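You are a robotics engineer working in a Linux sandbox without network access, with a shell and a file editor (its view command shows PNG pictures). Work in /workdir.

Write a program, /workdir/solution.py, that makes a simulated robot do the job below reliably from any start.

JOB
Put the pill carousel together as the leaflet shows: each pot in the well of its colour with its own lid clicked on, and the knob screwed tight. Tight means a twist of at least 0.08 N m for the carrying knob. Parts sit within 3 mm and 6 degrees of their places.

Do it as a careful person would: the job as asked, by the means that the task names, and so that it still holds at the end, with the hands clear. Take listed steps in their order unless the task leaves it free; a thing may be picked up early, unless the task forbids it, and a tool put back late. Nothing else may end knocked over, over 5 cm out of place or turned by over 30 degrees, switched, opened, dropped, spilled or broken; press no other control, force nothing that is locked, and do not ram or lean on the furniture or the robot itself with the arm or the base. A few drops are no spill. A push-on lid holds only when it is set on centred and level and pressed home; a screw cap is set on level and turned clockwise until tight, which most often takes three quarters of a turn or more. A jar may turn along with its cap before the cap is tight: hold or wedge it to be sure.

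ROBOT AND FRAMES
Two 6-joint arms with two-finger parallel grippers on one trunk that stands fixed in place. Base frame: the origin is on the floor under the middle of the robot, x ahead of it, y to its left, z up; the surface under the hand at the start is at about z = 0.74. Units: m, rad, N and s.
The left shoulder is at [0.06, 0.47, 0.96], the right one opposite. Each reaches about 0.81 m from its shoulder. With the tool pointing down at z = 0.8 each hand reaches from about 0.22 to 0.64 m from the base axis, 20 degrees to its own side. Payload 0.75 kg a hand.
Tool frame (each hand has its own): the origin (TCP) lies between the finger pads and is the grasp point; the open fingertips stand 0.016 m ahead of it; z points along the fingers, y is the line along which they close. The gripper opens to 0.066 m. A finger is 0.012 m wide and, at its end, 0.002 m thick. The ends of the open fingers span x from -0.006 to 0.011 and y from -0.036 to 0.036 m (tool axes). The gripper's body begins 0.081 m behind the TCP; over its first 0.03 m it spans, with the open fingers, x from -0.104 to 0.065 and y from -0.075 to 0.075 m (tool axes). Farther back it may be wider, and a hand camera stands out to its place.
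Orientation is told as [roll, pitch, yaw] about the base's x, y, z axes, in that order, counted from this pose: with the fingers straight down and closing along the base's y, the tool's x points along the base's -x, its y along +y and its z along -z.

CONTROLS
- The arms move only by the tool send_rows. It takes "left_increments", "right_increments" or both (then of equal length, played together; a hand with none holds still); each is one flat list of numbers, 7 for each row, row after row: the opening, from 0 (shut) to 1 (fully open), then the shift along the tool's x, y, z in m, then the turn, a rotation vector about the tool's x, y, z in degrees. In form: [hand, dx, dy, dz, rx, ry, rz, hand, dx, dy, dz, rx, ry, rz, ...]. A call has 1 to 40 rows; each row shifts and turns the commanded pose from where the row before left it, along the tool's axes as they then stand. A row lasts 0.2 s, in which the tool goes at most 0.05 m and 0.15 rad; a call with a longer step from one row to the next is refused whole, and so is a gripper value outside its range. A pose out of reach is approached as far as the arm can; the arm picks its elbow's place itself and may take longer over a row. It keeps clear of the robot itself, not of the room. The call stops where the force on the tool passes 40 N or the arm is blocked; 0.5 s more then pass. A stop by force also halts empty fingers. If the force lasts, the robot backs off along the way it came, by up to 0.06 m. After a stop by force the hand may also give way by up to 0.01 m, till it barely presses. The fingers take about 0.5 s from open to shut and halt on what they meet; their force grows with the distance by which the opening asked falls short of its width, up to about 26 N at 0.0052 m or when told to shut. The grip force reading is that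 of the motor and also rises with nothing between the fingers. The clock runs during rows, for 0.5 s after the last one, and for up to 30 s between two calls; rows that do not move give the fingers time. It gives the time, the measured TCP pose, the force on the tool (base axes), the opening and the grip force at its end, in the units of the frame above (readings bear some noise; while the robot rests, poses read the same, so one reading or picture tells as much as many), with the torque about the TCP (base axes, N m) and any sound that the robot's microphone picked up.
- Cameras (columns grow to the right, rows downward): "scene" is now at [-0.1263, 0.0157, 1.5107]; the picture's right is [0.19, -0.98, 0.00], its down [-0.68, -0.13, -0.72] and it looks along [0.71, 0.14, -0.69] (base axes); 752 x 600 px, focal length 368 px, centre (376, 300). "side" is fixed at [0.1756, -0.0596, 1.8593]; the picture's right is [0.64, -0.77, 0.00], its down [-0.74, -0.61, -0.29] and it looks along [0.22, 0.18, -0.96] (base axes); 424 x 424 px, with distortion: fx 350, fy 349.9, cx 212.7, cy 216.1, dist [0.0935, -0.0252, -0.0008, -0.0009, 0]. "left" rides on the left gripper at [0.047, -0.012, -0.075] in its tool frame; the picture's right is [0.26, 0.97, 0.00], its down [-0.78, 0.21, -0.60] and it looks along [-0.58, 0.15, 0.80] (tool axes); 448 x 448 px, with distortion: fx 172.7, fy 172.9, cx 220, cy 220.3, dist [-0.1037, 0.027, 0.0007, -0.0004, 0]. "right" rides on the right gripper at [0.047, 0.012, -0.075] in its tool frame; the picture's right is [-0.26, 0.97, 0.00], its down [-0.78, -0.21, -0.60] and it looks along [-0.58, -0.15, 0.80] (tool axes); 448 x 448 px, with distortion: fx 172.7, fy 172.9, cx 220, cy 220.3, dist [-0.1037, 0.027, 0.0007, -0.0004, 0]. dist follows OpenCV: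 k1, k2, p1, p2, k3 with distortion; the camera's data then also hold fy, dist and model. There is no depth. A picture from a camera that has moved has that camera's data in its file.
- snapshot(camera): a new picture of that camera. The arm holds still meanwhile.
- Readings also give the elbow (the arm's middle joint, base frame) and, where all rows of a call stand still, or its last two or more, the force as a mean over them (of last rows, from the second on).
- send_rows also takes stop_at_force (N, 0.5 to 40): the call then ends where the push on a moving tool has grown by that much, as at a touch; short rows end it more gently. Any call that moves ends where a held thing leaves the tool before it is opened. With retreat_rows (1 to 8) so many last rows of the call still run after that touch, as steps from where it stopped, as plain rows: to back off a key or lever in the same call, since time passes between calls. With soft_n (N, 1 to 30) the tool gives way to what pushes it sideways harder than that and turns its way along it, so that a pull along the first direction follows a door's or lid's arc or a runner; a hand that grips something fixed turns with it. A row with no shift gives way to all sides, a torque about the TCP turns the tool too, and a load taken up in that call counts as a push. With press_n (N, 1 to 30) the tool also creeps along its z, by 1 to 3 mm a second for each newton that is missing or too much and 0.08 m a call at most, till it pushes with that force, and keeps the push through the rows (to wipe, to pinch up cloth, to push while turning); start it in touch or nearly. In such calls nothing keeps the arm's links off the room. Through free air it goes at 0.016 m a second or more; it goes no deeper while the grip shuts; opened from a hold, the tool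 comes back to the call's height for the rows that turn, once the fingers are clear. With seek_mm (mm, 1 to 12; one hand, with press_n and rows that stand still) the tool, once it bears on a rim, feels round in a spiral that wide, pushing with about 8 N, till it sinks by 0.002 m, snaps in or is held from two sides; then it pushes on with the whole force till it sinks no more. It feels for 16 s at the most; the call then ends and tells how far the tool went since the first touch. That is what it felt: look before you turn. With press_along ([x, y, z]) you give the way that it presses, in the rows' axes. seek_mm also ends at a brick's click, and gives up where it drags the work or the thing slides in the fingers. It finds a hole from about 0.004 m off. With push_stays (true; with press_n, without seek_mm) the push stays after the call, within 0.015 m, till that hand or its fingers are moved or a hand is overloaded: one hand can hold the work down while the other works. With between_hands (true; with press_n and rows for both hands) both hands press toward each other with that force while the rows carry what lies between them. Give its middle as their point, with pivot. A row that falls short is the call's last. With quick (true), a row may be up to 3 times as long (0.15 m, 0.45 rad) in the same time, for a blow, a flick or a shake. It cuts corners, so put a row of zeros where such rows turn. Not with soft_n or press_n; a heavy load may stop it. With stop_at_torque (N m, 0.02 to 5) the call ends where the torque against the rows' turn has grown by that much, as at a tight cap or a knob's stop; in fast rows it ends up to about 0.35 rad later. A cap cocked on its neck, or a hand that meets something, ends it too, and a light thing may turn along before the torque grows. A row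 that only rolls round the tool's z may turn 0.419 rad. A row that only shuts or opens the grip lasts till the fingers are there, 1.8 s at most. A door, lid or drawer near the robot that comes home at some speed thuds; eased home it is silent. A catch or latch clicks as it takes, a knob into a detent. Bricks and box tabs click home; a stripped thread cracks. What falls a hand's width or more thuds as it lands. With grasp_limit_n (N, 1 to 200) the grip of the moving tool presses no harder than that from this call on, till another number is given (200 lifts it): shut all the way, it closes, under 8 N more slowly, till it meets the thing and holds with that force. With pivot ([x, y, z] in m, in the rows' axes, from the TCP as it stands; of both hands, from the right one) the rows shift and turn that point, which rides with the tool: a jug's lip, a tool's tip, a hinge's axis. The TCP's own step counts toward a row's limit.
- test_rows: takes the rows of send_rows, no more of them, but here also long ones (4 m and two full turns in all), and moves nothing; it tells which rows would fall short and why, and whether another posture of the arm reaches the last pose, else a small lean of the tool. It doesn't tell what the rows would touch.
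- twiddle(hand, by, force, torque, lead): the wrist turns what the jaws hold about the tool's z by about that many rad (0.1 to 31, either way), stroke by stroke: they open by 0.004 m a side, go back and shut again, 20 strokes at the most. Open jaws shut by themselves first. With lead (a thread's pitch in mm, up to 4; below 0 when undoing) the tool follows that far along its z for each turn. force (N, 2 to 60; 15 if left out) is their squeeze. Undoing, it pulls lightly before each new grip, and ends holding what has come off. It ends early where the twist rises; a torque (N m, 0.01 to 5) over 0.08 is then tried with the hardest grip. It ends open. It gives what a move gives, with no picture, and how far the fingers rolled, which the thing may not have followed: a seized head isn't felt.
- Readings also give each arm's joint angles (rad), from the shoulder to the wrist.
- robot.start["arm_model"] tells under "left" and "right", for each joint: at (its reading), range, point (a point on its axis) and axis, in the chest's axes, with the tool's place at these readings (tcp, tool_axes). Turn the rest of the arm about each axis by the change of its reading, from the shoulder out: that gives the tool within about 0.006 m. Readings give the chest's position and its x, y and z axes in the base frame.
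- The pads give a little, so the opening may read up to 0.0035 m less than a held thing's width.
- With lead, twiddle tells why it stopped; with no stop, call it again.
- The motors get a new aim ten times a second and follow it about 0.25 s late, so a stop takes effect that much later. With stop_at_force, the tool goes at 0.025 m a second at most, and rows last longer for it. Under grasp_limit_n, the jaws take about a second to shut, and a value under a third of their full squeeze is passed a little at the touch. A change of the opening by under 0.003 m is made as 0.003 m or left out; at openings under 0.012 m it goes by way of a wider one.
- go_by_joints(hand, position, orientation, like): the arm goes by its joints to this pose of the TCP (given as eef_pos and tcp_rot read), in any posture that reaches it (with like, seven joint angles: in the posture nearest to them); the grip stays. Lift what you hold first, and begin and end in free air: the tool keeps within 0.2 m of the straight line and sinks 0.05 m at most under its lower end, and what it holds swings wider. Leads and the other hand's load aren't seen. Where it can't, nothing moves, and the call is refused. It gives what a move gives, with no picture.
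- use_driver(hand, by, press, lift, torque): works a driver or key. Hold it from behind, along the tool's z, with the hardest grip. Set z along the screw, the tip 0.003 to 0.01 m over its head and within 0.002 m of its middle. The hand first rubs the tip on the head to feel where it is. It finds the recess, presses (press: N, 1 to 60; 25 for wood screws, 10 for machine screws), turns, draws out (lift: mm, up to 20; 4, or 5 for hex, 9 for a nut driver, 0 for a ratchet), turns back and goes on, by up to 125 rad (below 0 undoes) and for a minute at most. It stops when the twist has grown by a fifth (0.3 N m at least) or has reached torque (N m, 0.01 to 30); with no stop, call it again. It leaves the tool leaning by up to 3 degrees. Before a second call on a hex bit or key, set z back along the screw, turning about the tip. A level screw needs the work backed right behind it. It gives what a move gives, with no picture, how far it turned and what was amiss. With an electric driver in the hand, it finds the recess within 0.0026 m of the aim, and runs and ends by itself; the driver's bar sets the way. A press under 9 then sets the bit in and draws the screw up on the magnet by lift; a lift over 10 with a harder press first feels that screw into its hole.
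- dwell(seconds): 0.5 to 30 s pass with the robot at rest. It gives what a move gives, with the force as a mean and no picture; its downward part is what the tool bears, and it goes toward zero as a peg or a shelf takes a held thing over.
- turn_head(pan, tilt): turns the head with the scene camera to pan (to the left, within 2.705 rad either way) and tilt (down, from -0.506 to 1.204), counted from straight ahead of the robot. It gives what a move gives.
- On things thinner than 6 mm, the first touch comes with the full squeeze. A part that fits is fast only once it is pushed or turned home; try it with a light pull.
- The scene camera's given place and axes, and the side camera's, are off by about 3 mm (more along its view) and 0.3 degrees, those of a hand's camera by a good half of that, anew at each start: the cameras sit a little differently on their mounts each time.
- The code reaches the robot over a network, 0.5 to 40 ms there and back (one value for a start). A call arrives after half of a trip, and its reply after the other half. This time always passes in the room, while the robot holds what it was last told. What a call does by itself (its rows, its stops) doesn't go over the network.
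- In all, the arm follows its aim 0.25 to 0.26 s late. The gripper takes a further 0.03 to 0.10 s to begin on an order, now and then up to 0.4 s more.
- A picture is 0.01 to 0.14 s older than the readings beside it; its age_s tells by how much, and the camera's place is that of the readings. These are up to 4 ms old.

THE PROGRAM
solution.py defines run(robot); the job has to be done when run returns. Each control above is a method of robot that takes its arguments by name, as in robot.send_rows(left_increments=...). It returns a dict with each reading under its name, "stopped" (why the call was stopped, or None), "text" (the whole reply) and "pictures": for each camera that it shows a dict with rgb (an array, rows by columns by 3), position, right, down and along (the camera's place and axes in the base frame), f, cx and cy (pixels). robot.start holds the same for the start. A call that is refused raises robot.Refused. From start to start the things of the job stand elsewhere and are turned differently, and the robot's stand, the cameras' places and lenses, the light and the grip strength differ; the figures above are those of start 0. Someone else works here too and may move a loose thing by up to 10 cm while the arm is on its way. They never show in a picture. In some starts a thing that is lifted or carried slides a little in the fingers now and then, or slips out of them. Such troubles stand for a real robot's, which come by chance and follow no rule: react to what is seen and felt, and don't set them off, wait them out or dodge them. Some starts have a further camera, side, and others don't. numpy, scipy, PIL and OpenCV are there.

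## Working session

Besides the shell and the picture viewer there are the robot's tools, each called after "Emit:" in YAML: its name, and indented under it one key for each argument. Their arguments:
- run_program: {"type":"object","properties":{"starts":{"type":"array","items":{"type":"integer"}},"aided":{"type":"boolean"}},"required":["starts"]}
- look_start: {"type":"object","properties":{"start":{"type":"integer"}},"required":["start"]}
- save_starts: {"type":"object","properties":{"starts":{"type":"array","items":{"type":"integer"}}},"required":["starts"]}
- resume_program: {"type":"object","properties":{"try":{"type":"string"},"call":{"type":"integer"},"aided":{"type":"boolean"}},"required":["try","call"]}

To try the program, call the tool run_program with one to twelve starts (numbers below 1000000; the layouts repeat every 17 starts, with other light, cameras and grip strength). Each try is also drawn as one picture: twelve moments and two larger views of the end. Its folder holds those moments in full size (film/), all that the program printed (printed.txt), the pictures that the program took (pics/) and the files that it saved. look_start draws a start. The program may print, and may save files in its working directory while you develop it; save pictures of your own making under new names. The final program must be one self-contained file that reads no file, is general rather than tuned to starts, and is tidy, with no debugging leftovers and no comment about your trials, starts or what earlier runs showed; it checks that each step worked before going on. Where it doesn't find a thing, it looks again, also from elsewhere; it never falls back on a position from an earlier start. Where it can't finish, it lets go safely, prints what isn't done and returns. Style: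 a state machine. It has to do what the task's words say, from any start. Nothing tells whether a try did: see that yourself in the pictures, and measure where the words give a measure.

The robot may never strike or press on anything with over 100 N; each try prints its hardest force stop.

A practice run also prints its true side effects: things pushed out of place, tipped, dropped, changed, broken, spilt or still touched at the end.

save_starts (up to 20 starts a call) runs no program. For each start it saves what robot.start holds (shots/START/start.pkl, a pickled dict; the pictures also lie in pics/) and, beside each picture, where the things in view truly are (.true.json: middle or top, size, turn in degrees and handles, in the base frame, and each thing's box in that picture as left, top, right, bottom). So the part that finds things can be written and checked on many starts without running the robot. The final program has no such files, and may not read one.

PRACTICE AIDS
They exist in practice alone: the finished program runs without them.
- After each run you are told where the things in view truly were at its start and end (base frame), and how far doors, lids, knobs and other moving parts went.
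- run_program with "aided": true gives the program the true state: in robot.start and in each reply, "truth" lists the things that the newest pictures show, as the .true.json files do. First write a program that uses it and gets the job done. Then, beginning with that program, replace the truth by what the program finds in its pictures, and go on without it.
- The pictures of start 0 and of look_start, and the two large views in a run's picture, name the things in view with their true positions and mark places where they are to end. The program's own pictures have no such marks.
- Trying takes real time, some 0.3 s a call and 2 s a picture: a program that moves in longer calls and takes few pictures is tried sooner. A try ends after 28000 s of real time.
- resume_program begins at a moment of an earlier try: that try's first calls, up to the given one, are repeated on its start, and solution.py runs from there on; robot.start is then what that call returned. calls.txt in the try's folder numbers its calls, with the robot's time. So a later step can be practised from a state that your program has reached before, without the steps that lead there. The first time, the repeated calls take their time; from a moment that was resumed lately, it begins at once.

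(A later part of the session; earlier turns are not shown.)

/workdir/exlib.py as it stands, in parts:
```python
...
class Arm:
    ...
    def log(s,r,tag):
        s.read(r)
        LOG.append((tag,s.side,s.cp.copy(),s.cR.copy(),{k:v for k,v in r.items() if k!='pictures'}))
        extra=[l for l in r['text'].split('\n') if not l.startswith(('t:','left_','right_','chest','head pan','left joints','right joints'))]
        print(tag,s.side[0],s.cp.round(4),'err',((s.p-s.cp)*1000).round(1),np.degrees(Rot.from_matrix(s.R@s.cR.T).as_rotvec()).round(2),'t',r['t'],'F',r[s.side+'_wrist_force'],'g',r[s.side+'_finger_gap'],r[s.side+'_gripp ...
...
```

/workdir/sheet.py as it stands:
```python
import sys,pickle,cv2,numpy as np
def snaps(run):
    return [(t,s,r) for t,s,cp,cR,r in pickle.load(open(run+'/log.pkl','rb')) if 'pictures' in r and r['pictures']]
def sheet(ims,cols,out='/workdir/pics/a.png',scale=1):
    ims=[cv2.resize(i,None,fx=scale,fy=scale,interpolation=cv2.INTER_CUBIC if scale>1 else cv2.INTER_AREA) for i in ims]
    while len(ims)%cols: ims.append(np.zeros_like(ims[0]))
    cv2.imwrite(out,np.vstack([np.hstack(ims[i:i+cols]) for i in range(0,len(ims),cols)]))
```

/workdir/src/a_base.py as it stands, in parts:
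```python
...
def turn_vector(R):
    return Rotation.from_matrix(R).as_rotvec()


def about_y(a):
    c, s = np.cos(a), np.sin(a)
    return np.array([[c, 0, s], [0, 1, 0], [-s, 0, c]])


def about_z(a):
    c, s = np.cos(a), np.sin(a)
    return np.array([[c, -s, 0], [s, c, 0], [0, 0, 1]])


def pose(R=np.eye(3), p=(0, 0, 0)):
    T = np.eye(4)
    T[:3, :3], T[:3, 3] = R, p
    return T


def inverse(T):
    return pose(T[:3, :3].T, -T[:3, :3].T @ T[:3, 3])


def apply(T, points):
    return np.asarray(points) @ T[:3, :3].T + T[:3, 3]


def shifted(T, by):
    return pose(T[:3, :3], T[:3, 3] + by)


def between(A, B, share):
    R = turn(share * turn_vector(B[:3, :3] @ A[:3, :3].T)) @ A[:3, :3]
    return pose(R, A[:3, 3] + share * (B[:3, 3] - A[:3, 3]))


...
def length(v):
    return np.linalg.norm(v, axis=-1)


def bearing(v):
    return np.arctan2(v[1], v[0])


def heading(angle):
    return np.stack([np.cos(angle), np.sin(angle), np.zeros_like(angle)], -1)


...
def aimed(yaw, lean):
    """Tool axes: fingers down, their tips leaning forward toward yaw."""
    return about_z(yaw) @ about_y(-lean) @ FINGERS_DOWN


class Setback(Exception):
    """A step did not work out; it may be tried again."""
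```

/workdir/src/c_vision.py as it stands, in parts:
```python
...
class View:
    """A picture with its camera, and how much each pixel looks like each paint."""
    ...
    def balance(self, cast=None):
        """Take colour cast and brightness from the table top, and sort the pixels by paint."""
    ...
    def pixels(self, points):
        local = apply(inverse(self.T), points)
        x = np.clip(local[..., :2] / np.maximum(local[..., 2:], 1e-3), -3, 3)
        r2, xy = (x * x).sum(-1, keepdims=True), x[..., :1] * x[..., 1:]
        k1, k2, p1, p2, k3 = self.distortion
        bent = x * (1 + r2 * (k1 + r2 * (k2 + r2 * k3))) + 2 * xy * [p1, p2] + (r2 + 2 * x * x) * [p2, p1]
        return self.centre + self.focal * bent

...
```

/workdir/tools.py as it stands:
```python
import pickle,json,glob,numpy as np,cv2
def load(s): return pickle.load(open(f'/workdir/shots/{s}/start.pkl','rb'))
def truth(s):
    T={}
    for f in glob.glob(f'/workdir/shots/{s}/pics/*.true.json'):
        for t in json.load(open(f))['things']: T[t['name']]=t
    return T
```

```bash
cd /workdir; cat > src/e_arm.py <<'EOF'
# ---------------------------------------------------------------- the arms

SHOULDER = {"left": np.array([0.06, 0.47, 0.96]), "right": np.array([0.06, -0.47, 0.96])}
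UPPER_ARM, BEND, FOREARM, HAND = np.hypot(0.3, 0.06), np.arctan2(0.06, 0.3), 0.3, 0.1997
JOINT_RANGE = np.array([(-2.6, 2.6), (-1.7, 1.2), (0.4, 2.9), (-2.0, 2.0), (0.2, 2.1), (-2.9, 2.9)])
STIFFNESS = np.array([150.0, 250.0, 200.0, 40.0, 40.0, 10.0])  # N m / rad
OPEN, TIP, PAD = 0.066, 0.016, 0.003  # the widest gap; the fingertips' z and the pads' x in the tool frame
# The left hand as its own camera sees it: one finger's corners, and four edges of the open fingers.
FINGER = 1e-3 * np.array([(-2, -1, 17), (9, -1, 17), (-2, 3, 17), (9, 3, 17), (-24, 4, -56), (33, -1, -53), (33, 12, -53),
                          (25, 26, -50), (18, 18, -22), (-24, 26, -56), (14, 45, -66), (-12, 45, -66)])
FINGER_EDGES = 1e-3 * np.array([[(-1.1, -32.6, 16.7), (-26.8, -40.3, -35.3)], [(17.5, -45.8, -20.3), (8.3, -35.1, 16.7)],
                                [(-22.8, 39.8, -35.3), (-2.8, 33.8, 16.7)], [(7.5, 36.3, 16.7), (16.1, 50.5, -20.3)]])
CAMERA = np.array([0.047, -0.0125, -0.0745])


def tool_pose(side, q):
    column = about_z(q[0])
    forearm = column @ about_y(q[1] + q[2])
    R = forearm @ about_z(q[3]) @ about_y(q[4]) @ about_z(q[5])
    elbow = SHOULDER[side] + column @ about_y(q[1] + BEND)[:, 2] * UPPER_ARM
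    return pose(R, elbow + forearm[:, 2] * FOREARM + R[:, 2] * HAND)


def joint_angles(side, T):
    """The elbow-up posture for a pose; a stretched arm if it is too far."""
    wrist = T[:3, 3] - T[:3, 2] * HAND - SHOULDER[side]
    far, out = length(wrist), length(wrist[:2])
    upper = np.arctan2(out, wrist[2]) - np.arccos(min(1, (UPPER_ARM ** 2 + far ** 2 - FOREARM ** 2) / (2 * UPPER_ARM * far)))
    fore = np.arctan2(out - UPPER_ARM * np.sin(upper), wrist[2] - UPPER_ARM * np.cos(upper))
    M = (about_z(bearing(wrist)) @ about_y(fore)).T @ T[:3, :3]
    return np.array([bearing(wrist), upper - BEND, fore - upper + BEND, np.arctan2(M[1, 2], M[0, 2]),
                     np.arccos(np.clip(M[2, 2], -1, 1)), np.arctan2(M[2, 1], -M[2, 0])])


def difference(A, B):
    """The shift and the turn that take pose A to pose B."""
    return np.r_[B[:3, 3] - A[:3, 3], turn_vector(B[:3, :3] @ A[:3, :3].T)]


def jacobian(side, q):
    T = tool_pose(side, q)
    return np.column_stack([difference(T, tool_pose(side, q + step)) for step in 1e-6 * np.eye(6)]) * 1e6


def lag(q, way):
    """How far each joint stays behind its command, by weight and friction, when it turns the given way."""
    lean = (about_y(q[1] + q[2]) @ about_z(q[3]) @ about_y(q[4]))[0, 2]
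    lever = 1.5 * UPPER_ARM * np.sin(q[1] + BEND) + FOREARM * np.sin(q[1] + q[2]) + 0.15 * lean
    sag, friction = np.array([[0, -33 * lever, -7, 0, -0.5 - 9 * lean, 0], [2.7, 4 + 16 * lever, 10, 2.5, 5, 3]])
    return 1e-3 * (sag + friction * way)


def eased(count):
    return 0.5 - 0.5 * np.cos(np.pi * np.arange(1, count + 1) / count)


class Arm:
    """One arm. Poses are true ones: the joints' readings with their measured offsets added."""

    def __init__(self, robot, side):
        self.robot, self.side = robot, side
        self.mirror = np.array([1, 1 if side == "left" else -1, 1])
        self.offsets, self.way, self.trim = np.zeros(6), np.zeros(6), np.zeros((3, 6))
        self.read(robot.start)
        self.opening, self.aim, self.cast = OPEN, self.angles, None
        self.mount = inverse(self.T) @ View(robot.start["pictures"][side]).T
        self.mount[:3, 3] = CAMERA * self.mirror

    def read(self, reply):
        R = Rotation.from_euler("xyz", reply[self.side + "_tcp_rot"]).as_matrix() @ FINGERS_DOWN
        self.angles = joint_angles(self.side, pose(R, reply[self.side + "_eef_pos"]))
        self.gap, self.force = reply[self.side + "_finger_gap"], np.array(reply[self.side + "_wrist_force"])
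        self.reply = reply

    @property
    def q(self):
        return self.angles + self.offsets

    @property
    def T(self):
        return tool_pose(self.side, self.q)

    def reaches(self, T):
        q = joint_angles(self.side, T) - self.offsets
        return bool(np.all((q > JOINT_RANGE[:, 0]) & (q < JOINT_RANGE[:, 1])))

    def regain(self):
        """Give the arm a known command again, where it stands, after a call that was cut short."""
        self.way = np.zeros(6)
        self.aim = self.angles + lag(self.q, self.way)
        T = tool_pose(self.side, self.aim)
        self.read(self.robot.go_by_joints(
            hand=self.side, position=T[:3, 3].tolist(), like=list(self.reply[self.side + "_joint angles"]),
            orientation=Rotation.from_matrix(T[:3, :3] @ FINGERS_DOWN).as_euler("xyz").tolist()))

    def play(self, aims, **options):
        """Send joint commands, one to a row; too long a step is cut into several rows."""
        rows, last = [], tool_pose(self.side, self.aim)
        for aim in aims:
            T = tool_pose(self.side, aim)
            step = difference(last, T)
            count = 1 + int(max(length(step[:3]) / 0.048, length(step[3:]) / 0.145))
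            for goal in [between(last, T, (k + 1) / count) for k in range(count)]:
                step = inverse(last) @ goal
                rows.append([self.opening / OPEN, *step[:3, 3], *np.degrees(turn_vector(step[:3, :3]))])
                last = goal
        self.aim = aims[-1]
        for k in range(0, len(rows), 40):
            self.read(self.robot.send_rows(**{self.side + "_increments": np.ravel(rows[k:k + 40]).tolist()}, **options))
            if self.reply["stopped"] or "out of reach" in self.reply["text"]:
                why = self.reply["stopped"] or "out of reach"
                self.regain()
                raise Setback(f"the {self.side} arm was stopped: {why}")

    def follow(self, path, push=None, free=True):
        """Go through these joint angles. A push is a force to put on what the hand meets."""
        aims, aim, last, moving = [], self.aim, self.q, np.full(6, push is not None or not free)
        for q in path:
            turning = abs(q - last) > 4e-4
            self.way, last = np.where(turning, np.sign(q - last), self.way), np.where(turning, q, last)
            moving |= turning
            which = (self.way.astype(int) + 1, np.arange(6))
            aim = np.where(moving, q - self.offsets + lag(q, self.way) + self.trim[which], aim)
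            aims.append(aim if push is None else aim + jacobian(self.side, q)[:3].T @ push / STIFFNESS)
        self.play(aims + aims[-1:])
        if free and push is None:
            self.trim[which] = np.clip(self.trim[which] + 0.7 * moving * (path[-1] - self.q), -0.012, 0.012)

    def line(self, A, B, step):
        """Joint angles along a straight way that starts and ends gently."""
        change = difference(A, B)
        count = 1 + int(np.pi / 2 * max(length(change[:3]) / step, length(change[3:]) / (4 * step)))
        return [joint_angles(self.side, between(A, B, share)) for share in eased(count)]

    def arc(self, A, B):
        """Joint angles along the way on which all joints turn evenly."""
        a, b = joint_angles(self.side, A), joint_angles(self.side, B)
        change = difference(A, B)
        count = 1 + int(np.pi / 2 * max(length(change[:3]) / 0.04, length(change[3:]) / 0.14, abs(b - a).max() / 0.2))
        return [a + share * (b - a) for share in eased(count)]

    def move(self, T, step=0.015, **options):
        self.follow(self.line(self.T, T, step), **options)

    def settle(self, T, within=0.0005):
        """Close in on a pose; the wrist, which is the finest, takes up the last bit sideways."""
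        weights, allowed = np.array([1, 1, 0, 0.01, 0.01, 0.03]), np.array([within, within, 0.0012, 0.012, 0.012, 0.02])
        for _ in range(6):
            miss = difference(self.T, T)
            if np.all(abs(miss) < allowed):
                return
            J = jacobian(self.side, self.q)[:, 3:]
            wrist = np.linalg.lstsq(J * weights[:, None], miss * weights, rcond=None)[0]
            enough = np.all(abs(miss - J @ wrist) < 0.9 * allowed)
            self.follow([self.q + np.r_[0, 0, 0, wrist] if enough else joint_angles(self.side, T)])

    def grip(self, gap):
        self.opening = min(gap, OPEN)
        self.play([self.aim] * 3)

    def look(self):
        """A picture from the hand, with the fingers left out of it."""
        view = View(self.robot.snapshot(camera=self.side)["pictures"][self.side], self.T @ self.mount)
        for sign in (-1, 1):
            corners = apply(inverse(self.mount), (FINGER + (0, self.gap / 2, 0)) * (1, sign, 1))
            hull = cv2.convexHull(np.float32(corners[:, :2] / np.maximum(corners[:, 2:], 0.004)))[:, 0]
            rim = np.linspace(hull, np.roll(hull, -1, 0), 12, axis=1).reshape(-1, 2).clip(-1.7, 1.7)
            cv2.fillPoly(view.hidden, [np.int32(view.pixels(apply(view.T, np.c_[rim, np.ones(len(rim))])).round())], 1)
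        view.hidden[385:] = 1
        view.hidden = cv2.dilate(view.hidden, np.ones((9, 9), np.uint8))
        return view.balance(self.cast)
EOF
cat > src/dev.py <<'EOF'
# ---- DEV ONLY
import pickle, time, traceback
np.set_printoptions(suppress=True, linewidth=220, precision=2)
LOG = []
_out = open("dev.txt", "w")
def say(*a):
    print("[%.1f]" % _now[0], *a, file=_out, flush=True)
_now = [0.0]
def note(tag, **k): LOG.append((tag, k))
class Tap:
    def __init__(s, robot):
        s._r = robot; s.start = robot.start; s.Refused = robot.Refused; s.truth = {}
        LOG.append(("start", dict(reply=robot.start))); s._take(robot.start)
    def _take(s, r):
        if "t" in r: _now[0] = r["t"]
        tr = r.get("truth") or []
        for t in (tr.get("things", []) if isinstance(tr, dict) else tr): s.truth[t["name"]] = t
    def __getattr__(s, name):
        f = getattr(s._r, name)
        def call(**k):
            r = f(**k); LOG.append((name, dict(args=k, reply=r))); s._take(r)
            extra = [l for l in r["text"].split("\n") if l and not l.startswith(("t:", "left_", "right_", "chest", "head pan", "left joints", "right joints"))]
            if name != "snapshot" and (extra or r.get("stopped")): say("   >>", name, r.get("stopped"), extra)
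            return r
        return call
def dev_run(robot, body):
    tap = Tap(robot)
    try: body(tap)
    except Exception:
        say(traceback.format_exc()); print(traceback.format_exc()[-600:])
    finally:
        pickle.dump(LOG, open("log.pkl", "wb"))
EOF
cat > build.sh <<'EOF'
#!/bin/bash
# build.sh            -> final solution.py ; build.sh exp/x.py -> dev build
cd /workdir
python3 - "$@" <<'PY'
import sys,glob
parts=[open(f).read().strip('\n') for f in sorted(glob.glob('src/[a-z]_*.py'))]
if len(sys.argv)>1: parts+=[open('src/dev.py').read()]+[open(f).read() for f in sys.argv[1:]]
open('solution.py','w').write('\n\n\n'.join(parts)+'\n')
PY
python3 -m py_compile solution.py && wc -l solution.py
EOF
chmod +x build.sh; mkdir -p exp
cat > exp/calib.py <<'EOF'
def polar(side, out, turn_in, z, lean, twist):
    s = 1 if side == "right" else -1
    p = SHOULDER[side] + out * heading(np.array(s * turn_in)); p[2] = z
    return pose(aimed(s * (turn_in + twist), lean), p)
def body(robot):
    arms = {s: Arm(robot, s) for s in SHOULDER}
    def go(a, T, tag):
        a.follow(a.arc(a.T, T)); say(tag, a.side, "miss", difference(a.T, T) * 1e3, "q", (joint_angles(a.side, T) - a.q) * 1e3)
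    for a in arms.values():
        a.regain(); go(a, polar(a.side, .24, -.5, 1.03, 0, 0), "park")
    robot.turn_head(pan=0.0, tilt=0.9)
    robot.snapshot(camera="scene")
    for a in arms.values():
        for k in ((.40, .1, .90, 0.0, .5), (.52, .35, .90, .45, 0), (.42, .7, .90, 0.0, -.7), (.56, .85, .92, .35, -.4), (.52, 1.05, .92, 0.0, .3)):
            T = polar(a.side, *k); go(a, T, "cal"); a.look()
        for d in ((.002, 0, 0), (-.001, .001, 0), (0, -.003, -.003), (.0007, .0007, 0)):
            T = shifted(T, d); n = len(LOG); a.settle(T, .0003); say("settle", len(LOG) - n, difference(a.T, T) * 1e3)
        say("trim", a.trim[[0, 2]] * 1e3)
        go(a, polar(a.side, .24, -.5, 1.03, 0, 0), "park")
def run(robot): dev_run(robot, body)
EOF
./build.sh exp/calib.py; python3 - <<'EOF'
exec(open('/workdir/solution.py').read().split('# ---- DEV')[0]); exec(open('/workdir/exp/calib.py').read())
np.set_printoptions(precision=2,suppress=True)
for side in SHOULDER:
  for k in ((.24, -.5, 1.03, 0, 0),(.40, .1, .90, 0.0, .5), (.52, .35, .90, .45, 0), (.42, .7, .90, 0.0, -.7), (.56, .85, .92, .35, -.4), (.52, 1.05, .92, 0.0, .3)):
    T=polar(side,*k);q=joint_angles(side,T);print(side,T[:3,3],q,abs(tool_pose(side,q)-T).max().round(6))
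EOF
```

```text
692 solution.py
left [0.27 0.59 1.03] [ 0.5  -0.39  2.06  0.    1.47 -0.  ] 0.0
left [0.46 0.43 0.9 ] [-0.1   0.25  1.79  0.    1.1   0.5 ] 0.0
left [0.55 0.29 0.9 ] [-0.35  0.38  1.67 -0.    0.65 -0.  ] 0.0
left [0.38 0.2  0.9 ] [-0.7   0.31  1.7   0.    1.13 -0.7 ] 0.0
left [0.43 0.05 0.92] [-0.9   0.55  1.28  0.18  1.   -0.53] 0.0
left [0.32 0.02 0.92] [-1.05  0.62  1.11  0.    1.41  0.3 ] 0.0
right [ 0.27 -0.59  1.03] [-0.5  -0.39  2.06  0.    1.47  0.  ] 0.0
right [ 0.46 -0.43  0.9 ] [ 0.1   0.25  1.79  0.    1.1  -0.5 ] 0.0
right [ 0.55 -0.29  0.9 ] [0.35 0.38 1.67 0.   0.65 0.  ] 0.0
right [ 0.38 -0.2   0.9 ] [0.7  0.31 1.7  0.   1.13 0.7 ] 0.0
right [ 0.43 -0.05  0.92] [ 0.9   0.55  1.28 -0.18  1.    0.53] 0.0
right [ 0.32 -0.02  0.92] [ 1.05  0.62  1.11  0.    1.41 -0.3 ] 0.0
```

```bash
cd /workdir; sed -i 's/((.40, .1, .90, 0.0, .5), (.52, .35, .90, .45, 0), (.42, .7, .90, 0.0, -.7), (.56, .85, .92, .35, -.4), (.52, 1.05, .92, 0.0, .3))/((.40, .1, .92, 0.0, .5), (.54, .35, .92, .45, 0), (.42, .7, .92, 0.0, -.7), (.56, .85, .93, .35, -.4), (.52, 1.05, .93, 0.0, .3))/' exp/calib.py; ./build.sh exp/calib.py
```

```text
692 solution.py
```

Emit:
run_program:
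  starts: [0,1,5,7,8,11,13,15]

```text
start 0: the program ran to its end; ended at 82 s after 64 calls; force stops 0; side effects: none; picture: runs/007_start0/film.png
truly, at the start (base frame, m): carousel foot middle [0.572, 0.169, 0.806], turned -93.0 degrees; glide ring middle [0.313, 0.178, 0.744], turned -175.0 degrees; carousel turntable middle [0.529, 0.464, 0.754], turned 25.0 degrees; red pill pot middle [0.611, 0.034, 0.757], turned -143.0 degrees; orange pill pot middle [0.636, -0.197, 0.757], turned 158.0 degrees; yellow pill pot middle [0.548, -0.336, 0.757], turned 40.0 degrees; green pill pot middle [0.467, -0.173, 0.757], turned 159.0 degrees; blue pill pot middle [0.55, -0.103, 0.757], turned -104.0 degrees; purple pill pot middle [0.504, -0.267, 0.757], turned 89.0 degrees; pink pill pot middle [0.388, -0.155, 0.757], turned -149.0 degrees; long column middle [0.419, 0.118, 0.76], turned -154.0 degrees; dose dish middle [0.301, 0.355, 0.747], turned 174.0 degrees; short column middle [0.362, 0.442, 0.746], turned -116.0 degrees; red pot lid middle [0.296, -0.177, 0.746], turned -99.0 degrees; orange pot lid middle [0.431, 0.206, 0.746], turned 116.0 degrees; yellow pot lid middle [0.471, -0.072, 0.746], turned -162.0 degrees
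truly, at the end (base frame, m): carousel foot middle [0.572, 0.169, 0.806], turned -93.0 degrees; glide ring middle [0.313, 0.178, 0.744], turned -175.0 degrees; carousel turntable middle [0.529, 0.464, 0.754], turned 25.0 degrees; red pill pot middle [0.611, 0.034, 0.757], turned -143.0 degrees; orange pill pot middle [0.636, -0.197, 0.757], turned 158.0 degrees; yellow pill pot middle [0.548, -0.336, 0.757], turned 40.0 degrees; green pill pot middle [0.467, -0.173, 0.757], turned 159.0 degrees; blue pill pot middle [0.55, -0.103, 0.757], turned -104.0 degrees; purple pill pot middle [0.504, -0.267, 0.757], turned 89.0 degrees; pink pill pot middle [0.388, -0.155, 0.757], turned -149.0 degrees; long column middle [0.419, 0.118, 0.76], turned -154.0 degrees; dose dish middle [0.301, 0.355, 0.747], turned 174.0 degrees; short column middle [0.362, 0.442, 0.746], turned -116.0 degrees; red pot lid middle [0.296, -0.177, 0.746], turned -99.0 degrees; orange pot lid middle [0.431, 0.206, 0.746], turned 116.0 degrees; yellow pot lid middle [0.471, -0.072, 0.746], turned -162.0 degrees

start 1: the program ran to its end; ended at 84 s after 67 calls; force stops 0; side effects: none; picture: runs/007_start1/film.png
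truly, at the start (base frame, m): carousel foot middle [0.531, 0.031, 0.806], turned 19.0 degrees; glide ring middle [0.319, 0.056, 0.744], turned 123.0 degrees; carousel turntable middle [0.518, 0.302, 0.754], turned 19.0 degrees; red pill pot middle [0.55, -0.172, 0.757], turned -87.0 degrees; orange pill pot middle [0.622, -0.188, 0.757], turned 5.0 degrees; yellow pill pot middle [0.333, -0.421, 0.757], turned 102.0 degrees; green pill pot middle [0.343, -0.06, 0.757], turned 58.0 degrees; blue pill pot middle [0.652, -0.332, 0.757], turned -30.0 degrees; purple pill pot middle [0.573, -0.373, 0.757], turned -67.0 degrees; pink pill pot middle [0.489, -0.239, 0.757], turned 47.0 degrees; long column middle [0.344, 0.145, 0.76], turned -91.0 degrees; dose dish middle [0.298, 0.228, 0.747], turned -86.0 degrees; short column middle [0.331, 0.411, 0.746], turned -78.0 degrees; red pot lid middle [0.309, -0.283, 0.746], turned -82.0 degrees; orange pot lid middle [0.411, -0.272, 0.746], turned -65.0 degrees; yellow pot lid middle [0.325, -0.161, 0.746], turned 67.0 degrees
truly, at the end (base frame, m): carousel foot middle [0.531, 0.031, 0.806], turned 19.0 degrees; glide ring middle [0.319, 0.056, 0.744], turned 123.0 degrees; carousel turntable middle [0.518, 0.302, 0.754], turned 19.0 degrees; red pill pot middle [0.55, -0.172, 0.757], turned -87.0 degrees; orange pill pot middle [0.622, -0.188, 0.757], turned 5.0 degrees; yellow pill pot middle [0.333, -0.421, 0.757], turned 102.0 degrees; green pill pot middle [0.343, -0.06, 0.757], turned 58.0 degrees; blue pill pot middle [0.652, -0.332, 0.757], turned -30.0 degrees; purple pill pot middle [0.573, -0.373, 0.757], turned -67.0 degrees; pink pill pot middle [0.489, -0.239, 0.757], turned 47.0 degrees; long column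 middle [0.344, 0.145, 0.76], turned -91.0 degrees; dose dish middle [0.298, 0.228, 0.747], turned -86.0 degrees; short column middle [0.331, 0.411, 0.746], turned -78.0 degrees; red pot lid middle [0.309, -0.283, 0.746], turned -82.0 degrees; orange pot lid middle [0.411, -0.272, 0.746], turned -65.0 degrees; yellow pot lid middle [0.325, -0.161, 0.746], turned 67.0 degrees

start 5: the program ran to its end; ended at 78 s after 59 calls; force stops 0; side effects: none; picture: runs/007_start5/film.png
truly, at the start (base frame, m): carousel foot middle [0.483, 0.183, 0.806], turned -97.0 degrees; glide ring middle [0.35, 0.296, 0.744], turned -87.0 degrees; carousel turntable middle [0.556, 0.421, 0.754], turned -64.0 degrees; red pill pot middle [0.699, -0.105, 0.757], turned 23.0 degrees; orange pill pot middle [0.523, 0.034, 0.757], turned -94.0 degrees; yellow pill pot middle [0.598, -0.163, 0.757], turned -60.0 degrees; green pill pot middle [0.495, -0.236, 0.757], turned -13.0 degrees; blue pill pot middle [0.681, -0.245, 0.757], turned -64.0 degrees; purple pill pot middle [0.523, -0.044, 0.757], turned 94.0 degrees; pink pill pot middle [0.645, 0.184, 0.757], turned 75.0 degrees; long column middle [0.352, 0.072, 0.76], turned -94.0 degrees; dose dish middle [0.352, 0.376, 0.747], turned -5.0 degrees; short column middle [0.284, 0.369, 0.746], turned -9.0 degrees; red pot lid middle [0.34, -0.152, 0.746], turned -94.0 degrees; orange pot lid middle [0.589, -0.064, 0.746], turned 9.0 degrees; yellow pot lid middle [0.453, -0.152, 0.746], turned -33.0 degrees
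truly, at the end (base frame, m): carousel foot middle [0.483, 0.183, 0.806], turned -97.0 degrees; glide ring middle [0.35, 0.296, 0.744], turned -87.0 degrees; carousel turntable middle [0.556, 0.421, 0.754], turned -64.0 degrees; red pill pot middle [0.699, -0.105, 0.757], turned 23.0 degrees; orange pill pot middle [0.523, 0.034, 0.757], turned -94.0 degrees; yellow pill pot middle [0.598, -0.163, 0.757], turned -60.0 degrees; green pill pot middle [0.495, -0.236, 0.757], turned -13.0 degrees; blue pill pot middle [0.681, -0.245, 0.757], turned -64.0 degrees; purple pill pot middle [0.523, -0.044, 0.757], turned 94.0 degrees; pink pill pot middle [0.645, 0.184, 0.757], turned 75.0 degrees; long column middle [0.352, 0.072, 0.76], turned -94.0 degrees; dose dish middle [0.352, 0.376, 0.747], turned -5.0 degrees; short column middle [0.284, 0.369, 0.746], turned -9.0 degrees; red pot lid middle [0.34, -0.152, 0.746], turned -94.0 degrees; orange pot lid middle [0.589, -0.064, 0.746], turned 9.0 degrees; yellow pot lid middle [0.453, -0.152, 0.746], turned -33.0 degrees

start 7: the program ran to its end; ended at 83 s after 64 calls; force stops 0; side effects: none; picture: runs/007_start7/film.png
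truly, at the start (base frame, m): carousel foot middle [0.44, 0.035, 0.806], turned -179.0 degrees; glide ring middle [0.471, 0.204, 0.744], turned -146.0 degrees; carousel turntable middle [0.433, 0.373, 0.754], turned -1.0 degrees; red pill pot middle [0.597, -0.011, 0.757], turned -84.0 degrees; orange pill pot middle [0.471, -0.104, 0.757], turned -57.0 degrees; yellow pill pot middle [0.393, -0.492, 0.757], turned 3.0 degrees; green pill pot middle [0.398, -0.231, 0.757], turned 101.0 degrees; blue pill pot middle [0.42, -0.397, 0.757], turned -175.0 degrees; purple pill pot middle [0.415, -0.328, 0.757], turned -92.0 degrees; pink pill pot middle [0.569, -0.085, 0.757], turned -54.0 degrees; long column middle [0.302, -0.071, 0.76], turned 148.0 degrees; dose dish middle [0.576, 0.163, 0.747], turned 62.0 degrees; short column middle [0.295, 0.345, 0.746], turned -162.0 degrees; red pot lid middle [0.262, -0.297, 0.746], turned 180.0 degrees; orange pot lid middle [0.386, -0.114, 0.746], turned -100.0 degrees; yellow pot lid middle [0.26, 0.162, 0.746], turned 12.0 degrees
truly, at the end (base frame, m): carousel foot middle [0.44, 0.035, 0.806], turned -179.0 degrees; glide ring middle [0.471, 0.204, 0.744], turned -146.0 degrees; carousel turntable middle [0.433, 0.373, 0.754], turned -1.0 degrees; red pill pot middle [0.597, -0.011, 0.757], turned -84.0 degrees; orange pill pot middle [0.471, -0.104, 0.757], turned -57.0 degrees; yellow pill pot middle [0.393, -0.492, 0.757], turned 3.0 degrees; green pill pot middle [0.398, -0.231, 0.757], turned 101.0 degrees; blue pill pot middle [0.42, -0.397, 0.757], turned -175.0 degrees; purple pill pot middle [0.415, -0.328, 0.757], turned -92.0 degrees; pink pill pot middle [0.569, -0.085, 0.757], turned -54.0 degrees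; long column middle [0.302, -0.071, 0.76], turned 148.0 degrees; dose dish middle [0.576, 0.163, 0.747], turned 62.0 degrees; short column middle [0.295, 0.345, 0.746], turned -162.0 degrees; red pot lid middle [0.262, -0.297, 0.746], turned 180.0 degrees; orange pot lid middle [0.386, -0.114, 0.746], turned -100.0 degrees; yellow pot lid middle [0.26, 0.162, 0.746], turned 12.0 degrees

start 8: the program ran to its end; ended at 91 s after 72 calls; force stops 0; side effects: none; picture: runs/007_start8/film.png
truly, at the start (base frame, m): carousel foot middle [0.54, -0.03, 0.806], turned -90.0 degrees; glide ring middle [0.398, 0.124, 0.744], turned -26.0 degrees; carousel turntable middle [0.563, 0.319, 0.754], turned 23.0 degrees; red pill pot middle [0.547, 0.137, 0.757], turned 161.0 degrees; orange pill pot middle [0.435, -0.526, 0.757], turned -175.0 degrees; yellow pill pot middle [0.595, -0.343, 0.757], turned -95.0 degrees; green pill pot middle [0.513, -0.35, 0.757], turned -77.0 degrees; blue pill pot middle [0.661, -0.094, 0.757], turned 96.0 degrees; purple pill pot middle [0.712, -0.354, 0.757], turned 22.0 degrees; pink pill pot middle [0.679, -0.275, 0.757], turned 113.0 degrees; long column middle [0.408, 0.002, 0.76], turned -109.0 degrees; dose dish middle [0.362, 0.211, 0.747], turned 176.0 degrees; short column middle [0.404, 0.34, 0.746], turned -12.0 degrees; red pot lid middle [0.723, -0.434, 0.746], turned -136.0 degrees; orange pot lid middle [0.471, -0.453, 0.746], turned -177.0 degrees; yellow pot lid middle [0.391, -0.247, 0.746], turned -86.0 degrees
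truly, at the end (base frame, m): carousel foot middle [0.54, -0.03, 0.806], turned -90.0 degrees; glide ring middle [0.398, 0.124, 0.744], turned -26.0 degrees; carousel turntable middle [0.563, 0.319, 0.754], turned 23.0 degrees; red pill pot middle [0.547, 0.137, 0.757], turned 161.0 degrees; orange pill pot middle [0.435, -0.526, 0.757], turned -175.0 degrees; yellow pill pot middle [0.595, -0.343, 0.757], turned -95.0 degrees; green pill pot middle [0.513, -0.35, 0.757], turned -77.0 degrees; blue pill pot middle [0.661, -0.094, 0.757], turned 96.0 degrees; purple pill pot middle [0.712, -0.354, 0.757], turned 22.0 degrees; pink pill pot middle [0.679, -0.275, 0.757], turned 113.0 degrees; long column middle [0.408, 0.002, 0.76], turned -109.0 degrees; dose dish middle [0.362, 0.211, 0.747], turned 176.0 degrees; short column middle [0.404, 0.34, 0.746], turned -12.0 degrees; red pot lid middle [0.723, -0.434, 0.746], turned -136.0 degrees; orange pot lid middle [0.471, -0.453, 0.746], turned -177.0 degrees; yellow pot lid middle [0.391, -0.247, 0.746], turned -86.0 degrees

start 11: the program ran to its end; ended at 75 s after 56 calls; force stops 0; side effects: none; picture: runs/007_start11/film.png
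truly, at the start (base frame, m): carousel foot middle [0.504, -0.039, 0.806], turned -90.0 degrees; glide ring middle [0.358, 0.028, 0.744], turned -154.0 degrees; carousel turntable middle [0.538, 0.222, 0.754], turned -58.0 degrees; red pill pot middle [0.638, -0.321, 0.757], turned 75.0 degrees; orange pill pot middle [0.397, -0.199, 0.757], turned 105.0 degrees; yellow pill pot middle [0.623, -0.118, 0.757], turned -87.0 degrees; green pill pot middle [0.557, -0.316, 0.757], turned -176.0 degrees; blue pill pot middle [0.523, -0.183, 0.757], turned -87.0 degrees; purple pill pot middle [0.491, -0.259, 0.757], turned 69.0 degrees; pink pill pot middle [0.575, -0.434, 0.757], turned -143.0 degrees; long column middle [0.31, 0.359, 0.76], turned 41.0 degrees; dose dish middle [0.344, 0.171, 0.747], turned -59.0 degrees; short column middle [0.494, 0.444, 0.746], turned -14.0 degrees; red pot lid middle [0.287, -0.457, 0.746], turned 4.0 degrees; orange pot lid middle [0.543, -0.543, 0.746], turned 140.0 degrees; yellow pot lid middle [0.66, -0.247, 0.746], turned -24.0 degrees
truly, at the end (base frame, m): carousel foot middle [0.504, -0.039, 0.806], turned -90.0 degrees; glide ring middle [0.358, 0.028, 0.744], turned -154.0 degrees; carousel turntable middle [0.538, 0.222, 0.754], turned -58.0 degrees; red pill pot middle [0.638, -0.321, 0.757], turned 75.0 degrees; orange pill pot middle [0.397, -0.199, 0.757], turned 105.0 degrees; yellow pill pot middle [0.623, -0.118, 0.757], turned -87.0 degrees; green pill pot middle [0.557, -0.316, 0.757], turned -176.0 degrees; blue pill pot middle [0.523, -0.183, 0.757], turned -87.0 degrees; purple pill pot middle [0.491, -0.259, 0.757], turned 69.0 degrees; pink pill pot middle [0.575, -0.434, 0.757], turned -143.0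 degrees; long column middle [0.31, 0.359, 0.76], turned 41.0 degrees; dose dish middle [0.344, 0.171, 0.747], turned -59.0 degrees; short column middle [0.494, 0.444, 0.746], turned -14.0 degrees; red pot lid middle [0.287, -0.457, 0.746], turned 4.0 degrees; orange pot lid middle [0.543, -0.543, 0.746], turned 140.0 degrees; yellow pot lid middle [0.66, -0.247, 0.746], turned -24.0 degrees

start 13: the program ran to its end; ended at 87 s after 69 calls; force stops 0; side effects: none; picture: runs/007_start13/film.png
truly, at the start (base frame, m): carousel foot middle [0.572, 0.074, 0.806], turned -92.0 degrees; glide ring middle [0.397, 0.021, 0.744], turned 32.0 degrees; carousel turntable middle [0.51, 0.411, 0.754], turned -64.0 degrees; red pill pot middle [0.599, 0.232, 0.757], turned -149.0 degrees; orange pill pot middle [0.475, 0.204, 0.757], turned -14.0 degrees; yellow pill pot middle [0.665, -0.189, 0.757], turned 162.0 degrees; green pill pot middle [0.525, -0.264, 0.757], turned -70.0 degrees; blue pill pot middle [0.651, -0.305, 0.757], turned 67.0 degrees; purple pill pot middle [0.495, -0.338, 0.757], turned -110.0 degrees; pink pill pot middle [0.65, -0.072, 0.757], turned 116.0 degrees; long column middle [0.537, 0.24, 0.76], turned 169.0 degrees; dose dish middle [0.4, 0.219, 0.747], turned -84.0 degrees; short column middle [0.283, 0.486, 0.746], turned -10.0 degrees; red pot lid middle [0.462, -0.451, 0.746], turned -169.0 degrees; orange pot lid middle [0.293, -0.05, 0.746], turned -47.0 degrees; yellow pot lid middle [0.391, -0.069, 0.746], turned 50.0 degrees
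truly, at the end (base frame, m): carousel foot middle [0.572, 0.074, 0.806], turned -92.0 degrees; glide ring middle [0.397, 0.021, 0.744], turned 32.0 degrees; carousel turntable middle [0.51, 0.411, 0.754], turned -64.0 degrees; red pill pot middle [0.599, 0.232, 0.757], turned -149.0 degrees; orange pill pot middle [0.475, 0.204, 0.757], turned -14.0 degrees; yellow pill pot middle [0.665, -0.189, 0.757], turned 162.0 degrees; green pill pot middle [0.525, -0.264, 0.757], turned -70.0 degrees; blue pill pot middle [0.651, -0.305, 0.757], turned 67.0 degrees; purple pill pot middle [0.495, -0.338, 0.757], turned -110.0 degrees; pink pill pot middle [0.65, -0.072, 0.757], turned 116.0 degrees; long column middle [0.537, 0.24, 0.76], turned 169.0 degrees; dose dish middle [0.4, 0.219, 0.747], turned -84.0 degrees; short column middle [0.283, 0.486, 0.746], turned -10.0 degrees; red pot lid middle [0.462, -0.451, 0.746], turned -169.0 degrees; orange pot lid middle [0.293, -0.05, 0.746], turned -47.0 degrees; yellow pot lid middle [0.391, -0.069, 0.746], turned 50.0 degrees

start 15: the program ran to its end; ended at 87 s after 68 calls; force stops 0; side effects: none; picture: runs/007_start15/film.png
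truly, at the start (base frame, m): carousel foot middle [0.478, -0.024, 0.806], turned -99.0 degrees; glide ring middle [0.313, 0.059, 0.744], turned -55.0 degrees; carousel turntable middle [0.514, 0.271, 0.754], turned 157.0 degrees; red pill pot middle [0.58, -0.237, 0.757], turned -27.0 degrees; orange pill pot middle [0.501, -0.4, 0.757], turned 112.0 degrees; yellow pill pot middle [0.655, -0.051, 0.757], turned -7.0 degrees; green pill pot middle [0.413, -0.511, 0.757], turned -116.0 degrees; blue pill pot middle [0.69, -0.337, 0.757], turned -74.0 degrees; purple pill pot middle [0.503, -0.26, 0.757], turned -104.0 degrees; pink pill pot middle [0.464, -0.178, 0.757], turned 126.0 degrees; long column middle [0.345, 0.138, 0.76], turned -67.0 degrees; dose dish middle [0.326, 0.245, 0.747], turned -56.0 degrees; short column middle [0.438, 0.439, 0.746], turned 134.0 degrees; red pot lid middle [0.307, -0.373, 0.746], turned -104.0 degrees; orange pot lid middle [0.518, -0.506, 0.746], turned 117.0 degrees; yellow pot lid middle [0.34, -0.187, 0.746], turned 72.0 degrees
truly, at the end (base frame, m): carousel foot middle [0.478, -0.024, 0.806], turned -99.0 degrees; glide ring middle [0.313, 0.059, 0.744], turned -55.0 degrees; carousel turntable middle [0.514, 0.271, 0.754], turned 157.0 degrees; red pill pot middle [0.58, -0.237, 0.757], turned -27.0 degrees; orange pill pot middle [0.501, -0.4, 0.757], turned 112.0 degrees; yellow pill pot middle [0.655, -0.051, 0.757], turned -7.0 degrees; green pill pot middle [0.413, -0.511, 0.757], turned -116.0 degrees; blue pill pot middle [0.69, -0.337, 0.757], turned -74.0 degrees; purple pill pot middle [0.503, -0.26, 0.757], turned -104.0 degrees; pink pill pot middle [0.464, -0.178, 0.757], turned 126.0 degrees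; long column middle [0.345, 0.138, 0.76], turned -67.0 degrees; dose dish middle [0.326, 0.245, 0.747], turned -56.0 degrees; short column middle [0.438, 0.439, 0.746], turned 134.0 degrees; red pot lid middle [0.307, -0.373, 0.746], turned -104.0 degrees; orange pot lid middle [0.518, -0.506, 0.746], turned 117.0 degrees; yellow pot lid middle [0.34, -0.187, 0.746], turned 72.0 degrees
```

```bash
cd /workdir; cat runs/007_start0/dev.txt | cut -c1-170; cat > dv.py <<'EOF'
import glob,pickle,sys,time
for f in sorted(glob.glob('/workdir/src/[a-z]_*.py')): exec(open(f).read())
from tools import *
from sheet import sheet
np.set_printoptions(suppress=True,linewidth=200,precision=1)
NM={'carousel foot':'foot','glide ring':'ring','carousel turntable':'turntable','dose dish':'dish'}
def nm(n): return NM.get(n,n.replace(' pill pot',' pot').replace(' pot lid',' lid'))
def log(run): return pickle.load(open(f'/workdir/runs/{run}/log.pkl','rb'))
def bgr(v,g=.75): return np.ascontiguousarray((255*(np.asarray(v.rgb if hasattr(v,'rgb') else v['rgb'])[...,::-1]/255.)**g).astype(np.uint8))
def pics(L,cam): return [k['reply']['pictures'][cam] for t,k in L if t=='snapshot' and cam in k['reply']['pictures']]
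EOF
python3 - <<'EOF'
exec(open('/workdir/dv.py').read())
sheet([bgr(pics(log(f'007_start{s}'),'scene')[0])[100:420,60:700] for s in (0,1,5,7,8,11,13,15)],2)
EOF
```

```text
[4.9] park left miss [ 0.72 -0.74  0.4  -3.51 -1.91  4.  ] q [-0.81  0.81 -2.   -4.02  1.2  -4.39]
[10.6] park right miss [-0.78  1.04  1.7   2.39  4.39 -1.  ] q [ 2.24 -1.24 -4.71 -0.02 10.95  3.24]
[15.1] cal left miss [-1.1  -0.83 -0.8   1.16  5.26 -3.  ] q [-2.66  1.21  1.14  0.7   3.    0.07]
[17.4] cal left miss [ 2.26  0.24  0.6  -0.31  4.38  5.13] q [  1.93   7.38 -15.4   -0.32  12.03  -3.41]
[19.8] cal left miss [ 2.23 -0.77  0.2  -2.   -1.    1.  ] q [ 2.45  5.22 -8.58 -0.95  1.31  1.81]
[22.0] cal left miss [-0.61  1.18  0.   -0.9  -6.22 -4.32] q [ -0.59  -8.03  15.09   4.71 -11.91   0.7 ]
[24.9] cal left miss [ 0.24 -0.16  0.4   1.51  2.39 -5.  ] q [ 0.75  2.91 -6.44 -1.35  6.02  5.94]
[30.5] settle 6 [ 0.44 -0.76  0.1  -5.31 -8.35  3.98]
[36.1] settle 6 [-0.06  0.44 -0.1  10.83  6.54 -2.02]
[40.7] settle 5 [ 0.04  0.04 -0.3  -0.67  2.93 -6.  ]
[41.6] settle 1 [ 0.04  0.24  0.8  -7.08  8.65 -2.97]
[41.6] trim [[-0.04 -0.77 -4.03  1.8   6.28  0.12]
 [-0.82  4.38 -8.56 -2.19  0.05  0.32]]
[47.1] park left miss [-2.68  0.46 -1.7  -0.96  1.76  1.  ] q [ 6.99 -5.32  9.98 -0.01 -2.67  5.99]
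[50.5] cal right miss [-0.9  -0.47  0.5   2.25 -3.3   3.  ] q [-1.88 -5.58  6.31  2.07 -4.25 -5.7 ]
[52.8] cal right miss [ 1.66 -1.64 -1.9  -2.2  -1.86  1.7 ] q [-3.91  5.01 -1.01 -0.   -4.99 -6.22]
[55.2] cal right miss [ 1.03  1.67  0.9   2.   -0.    0.  ] q [ 0.73  3.8  -8.96  1.65  3.87  0.11]
[57.4] cal right miss [-0.81  0.92 -0.5  -0.43  0.9   5.  ] q [ 1.63  1.23 -0.62  1.69 -0.31 -3.94]
[60.3] cal right miss [-0.06  1.06  1.8   2.81 -5.75 -0.99] q [ 2.5  -1.75 -3.01 -3.61 -0.55  3.98]
[63.1] settle 3 [-0.06  0.06  0.1   1.95 -0.44  1.  ]
[68.7] settle 6 [-0.66 -0.34 -0.2  -3.05 -4.44  0.99]
[71.4] settle 3 [ 0.04 -0.14 -0.3   2.27 -3.59  1.  ]
[77.0] settle 6 [-0.56  0.06 -0.2  -6.17  4.46  1.01]
[77.0] trim [[ 0.86 -3.97 -0.07  0.51 -0.9  -1.23]
 [-0.65 -1.67  0.52 -0.6   1.76  0.59]]
[82.3] park right miss [ 1.92 -0.86  0.3  -5.91 -2.46  3.01] q [ 4.04  3.63 -3.93 -4.01 -4.7   1.43]
```

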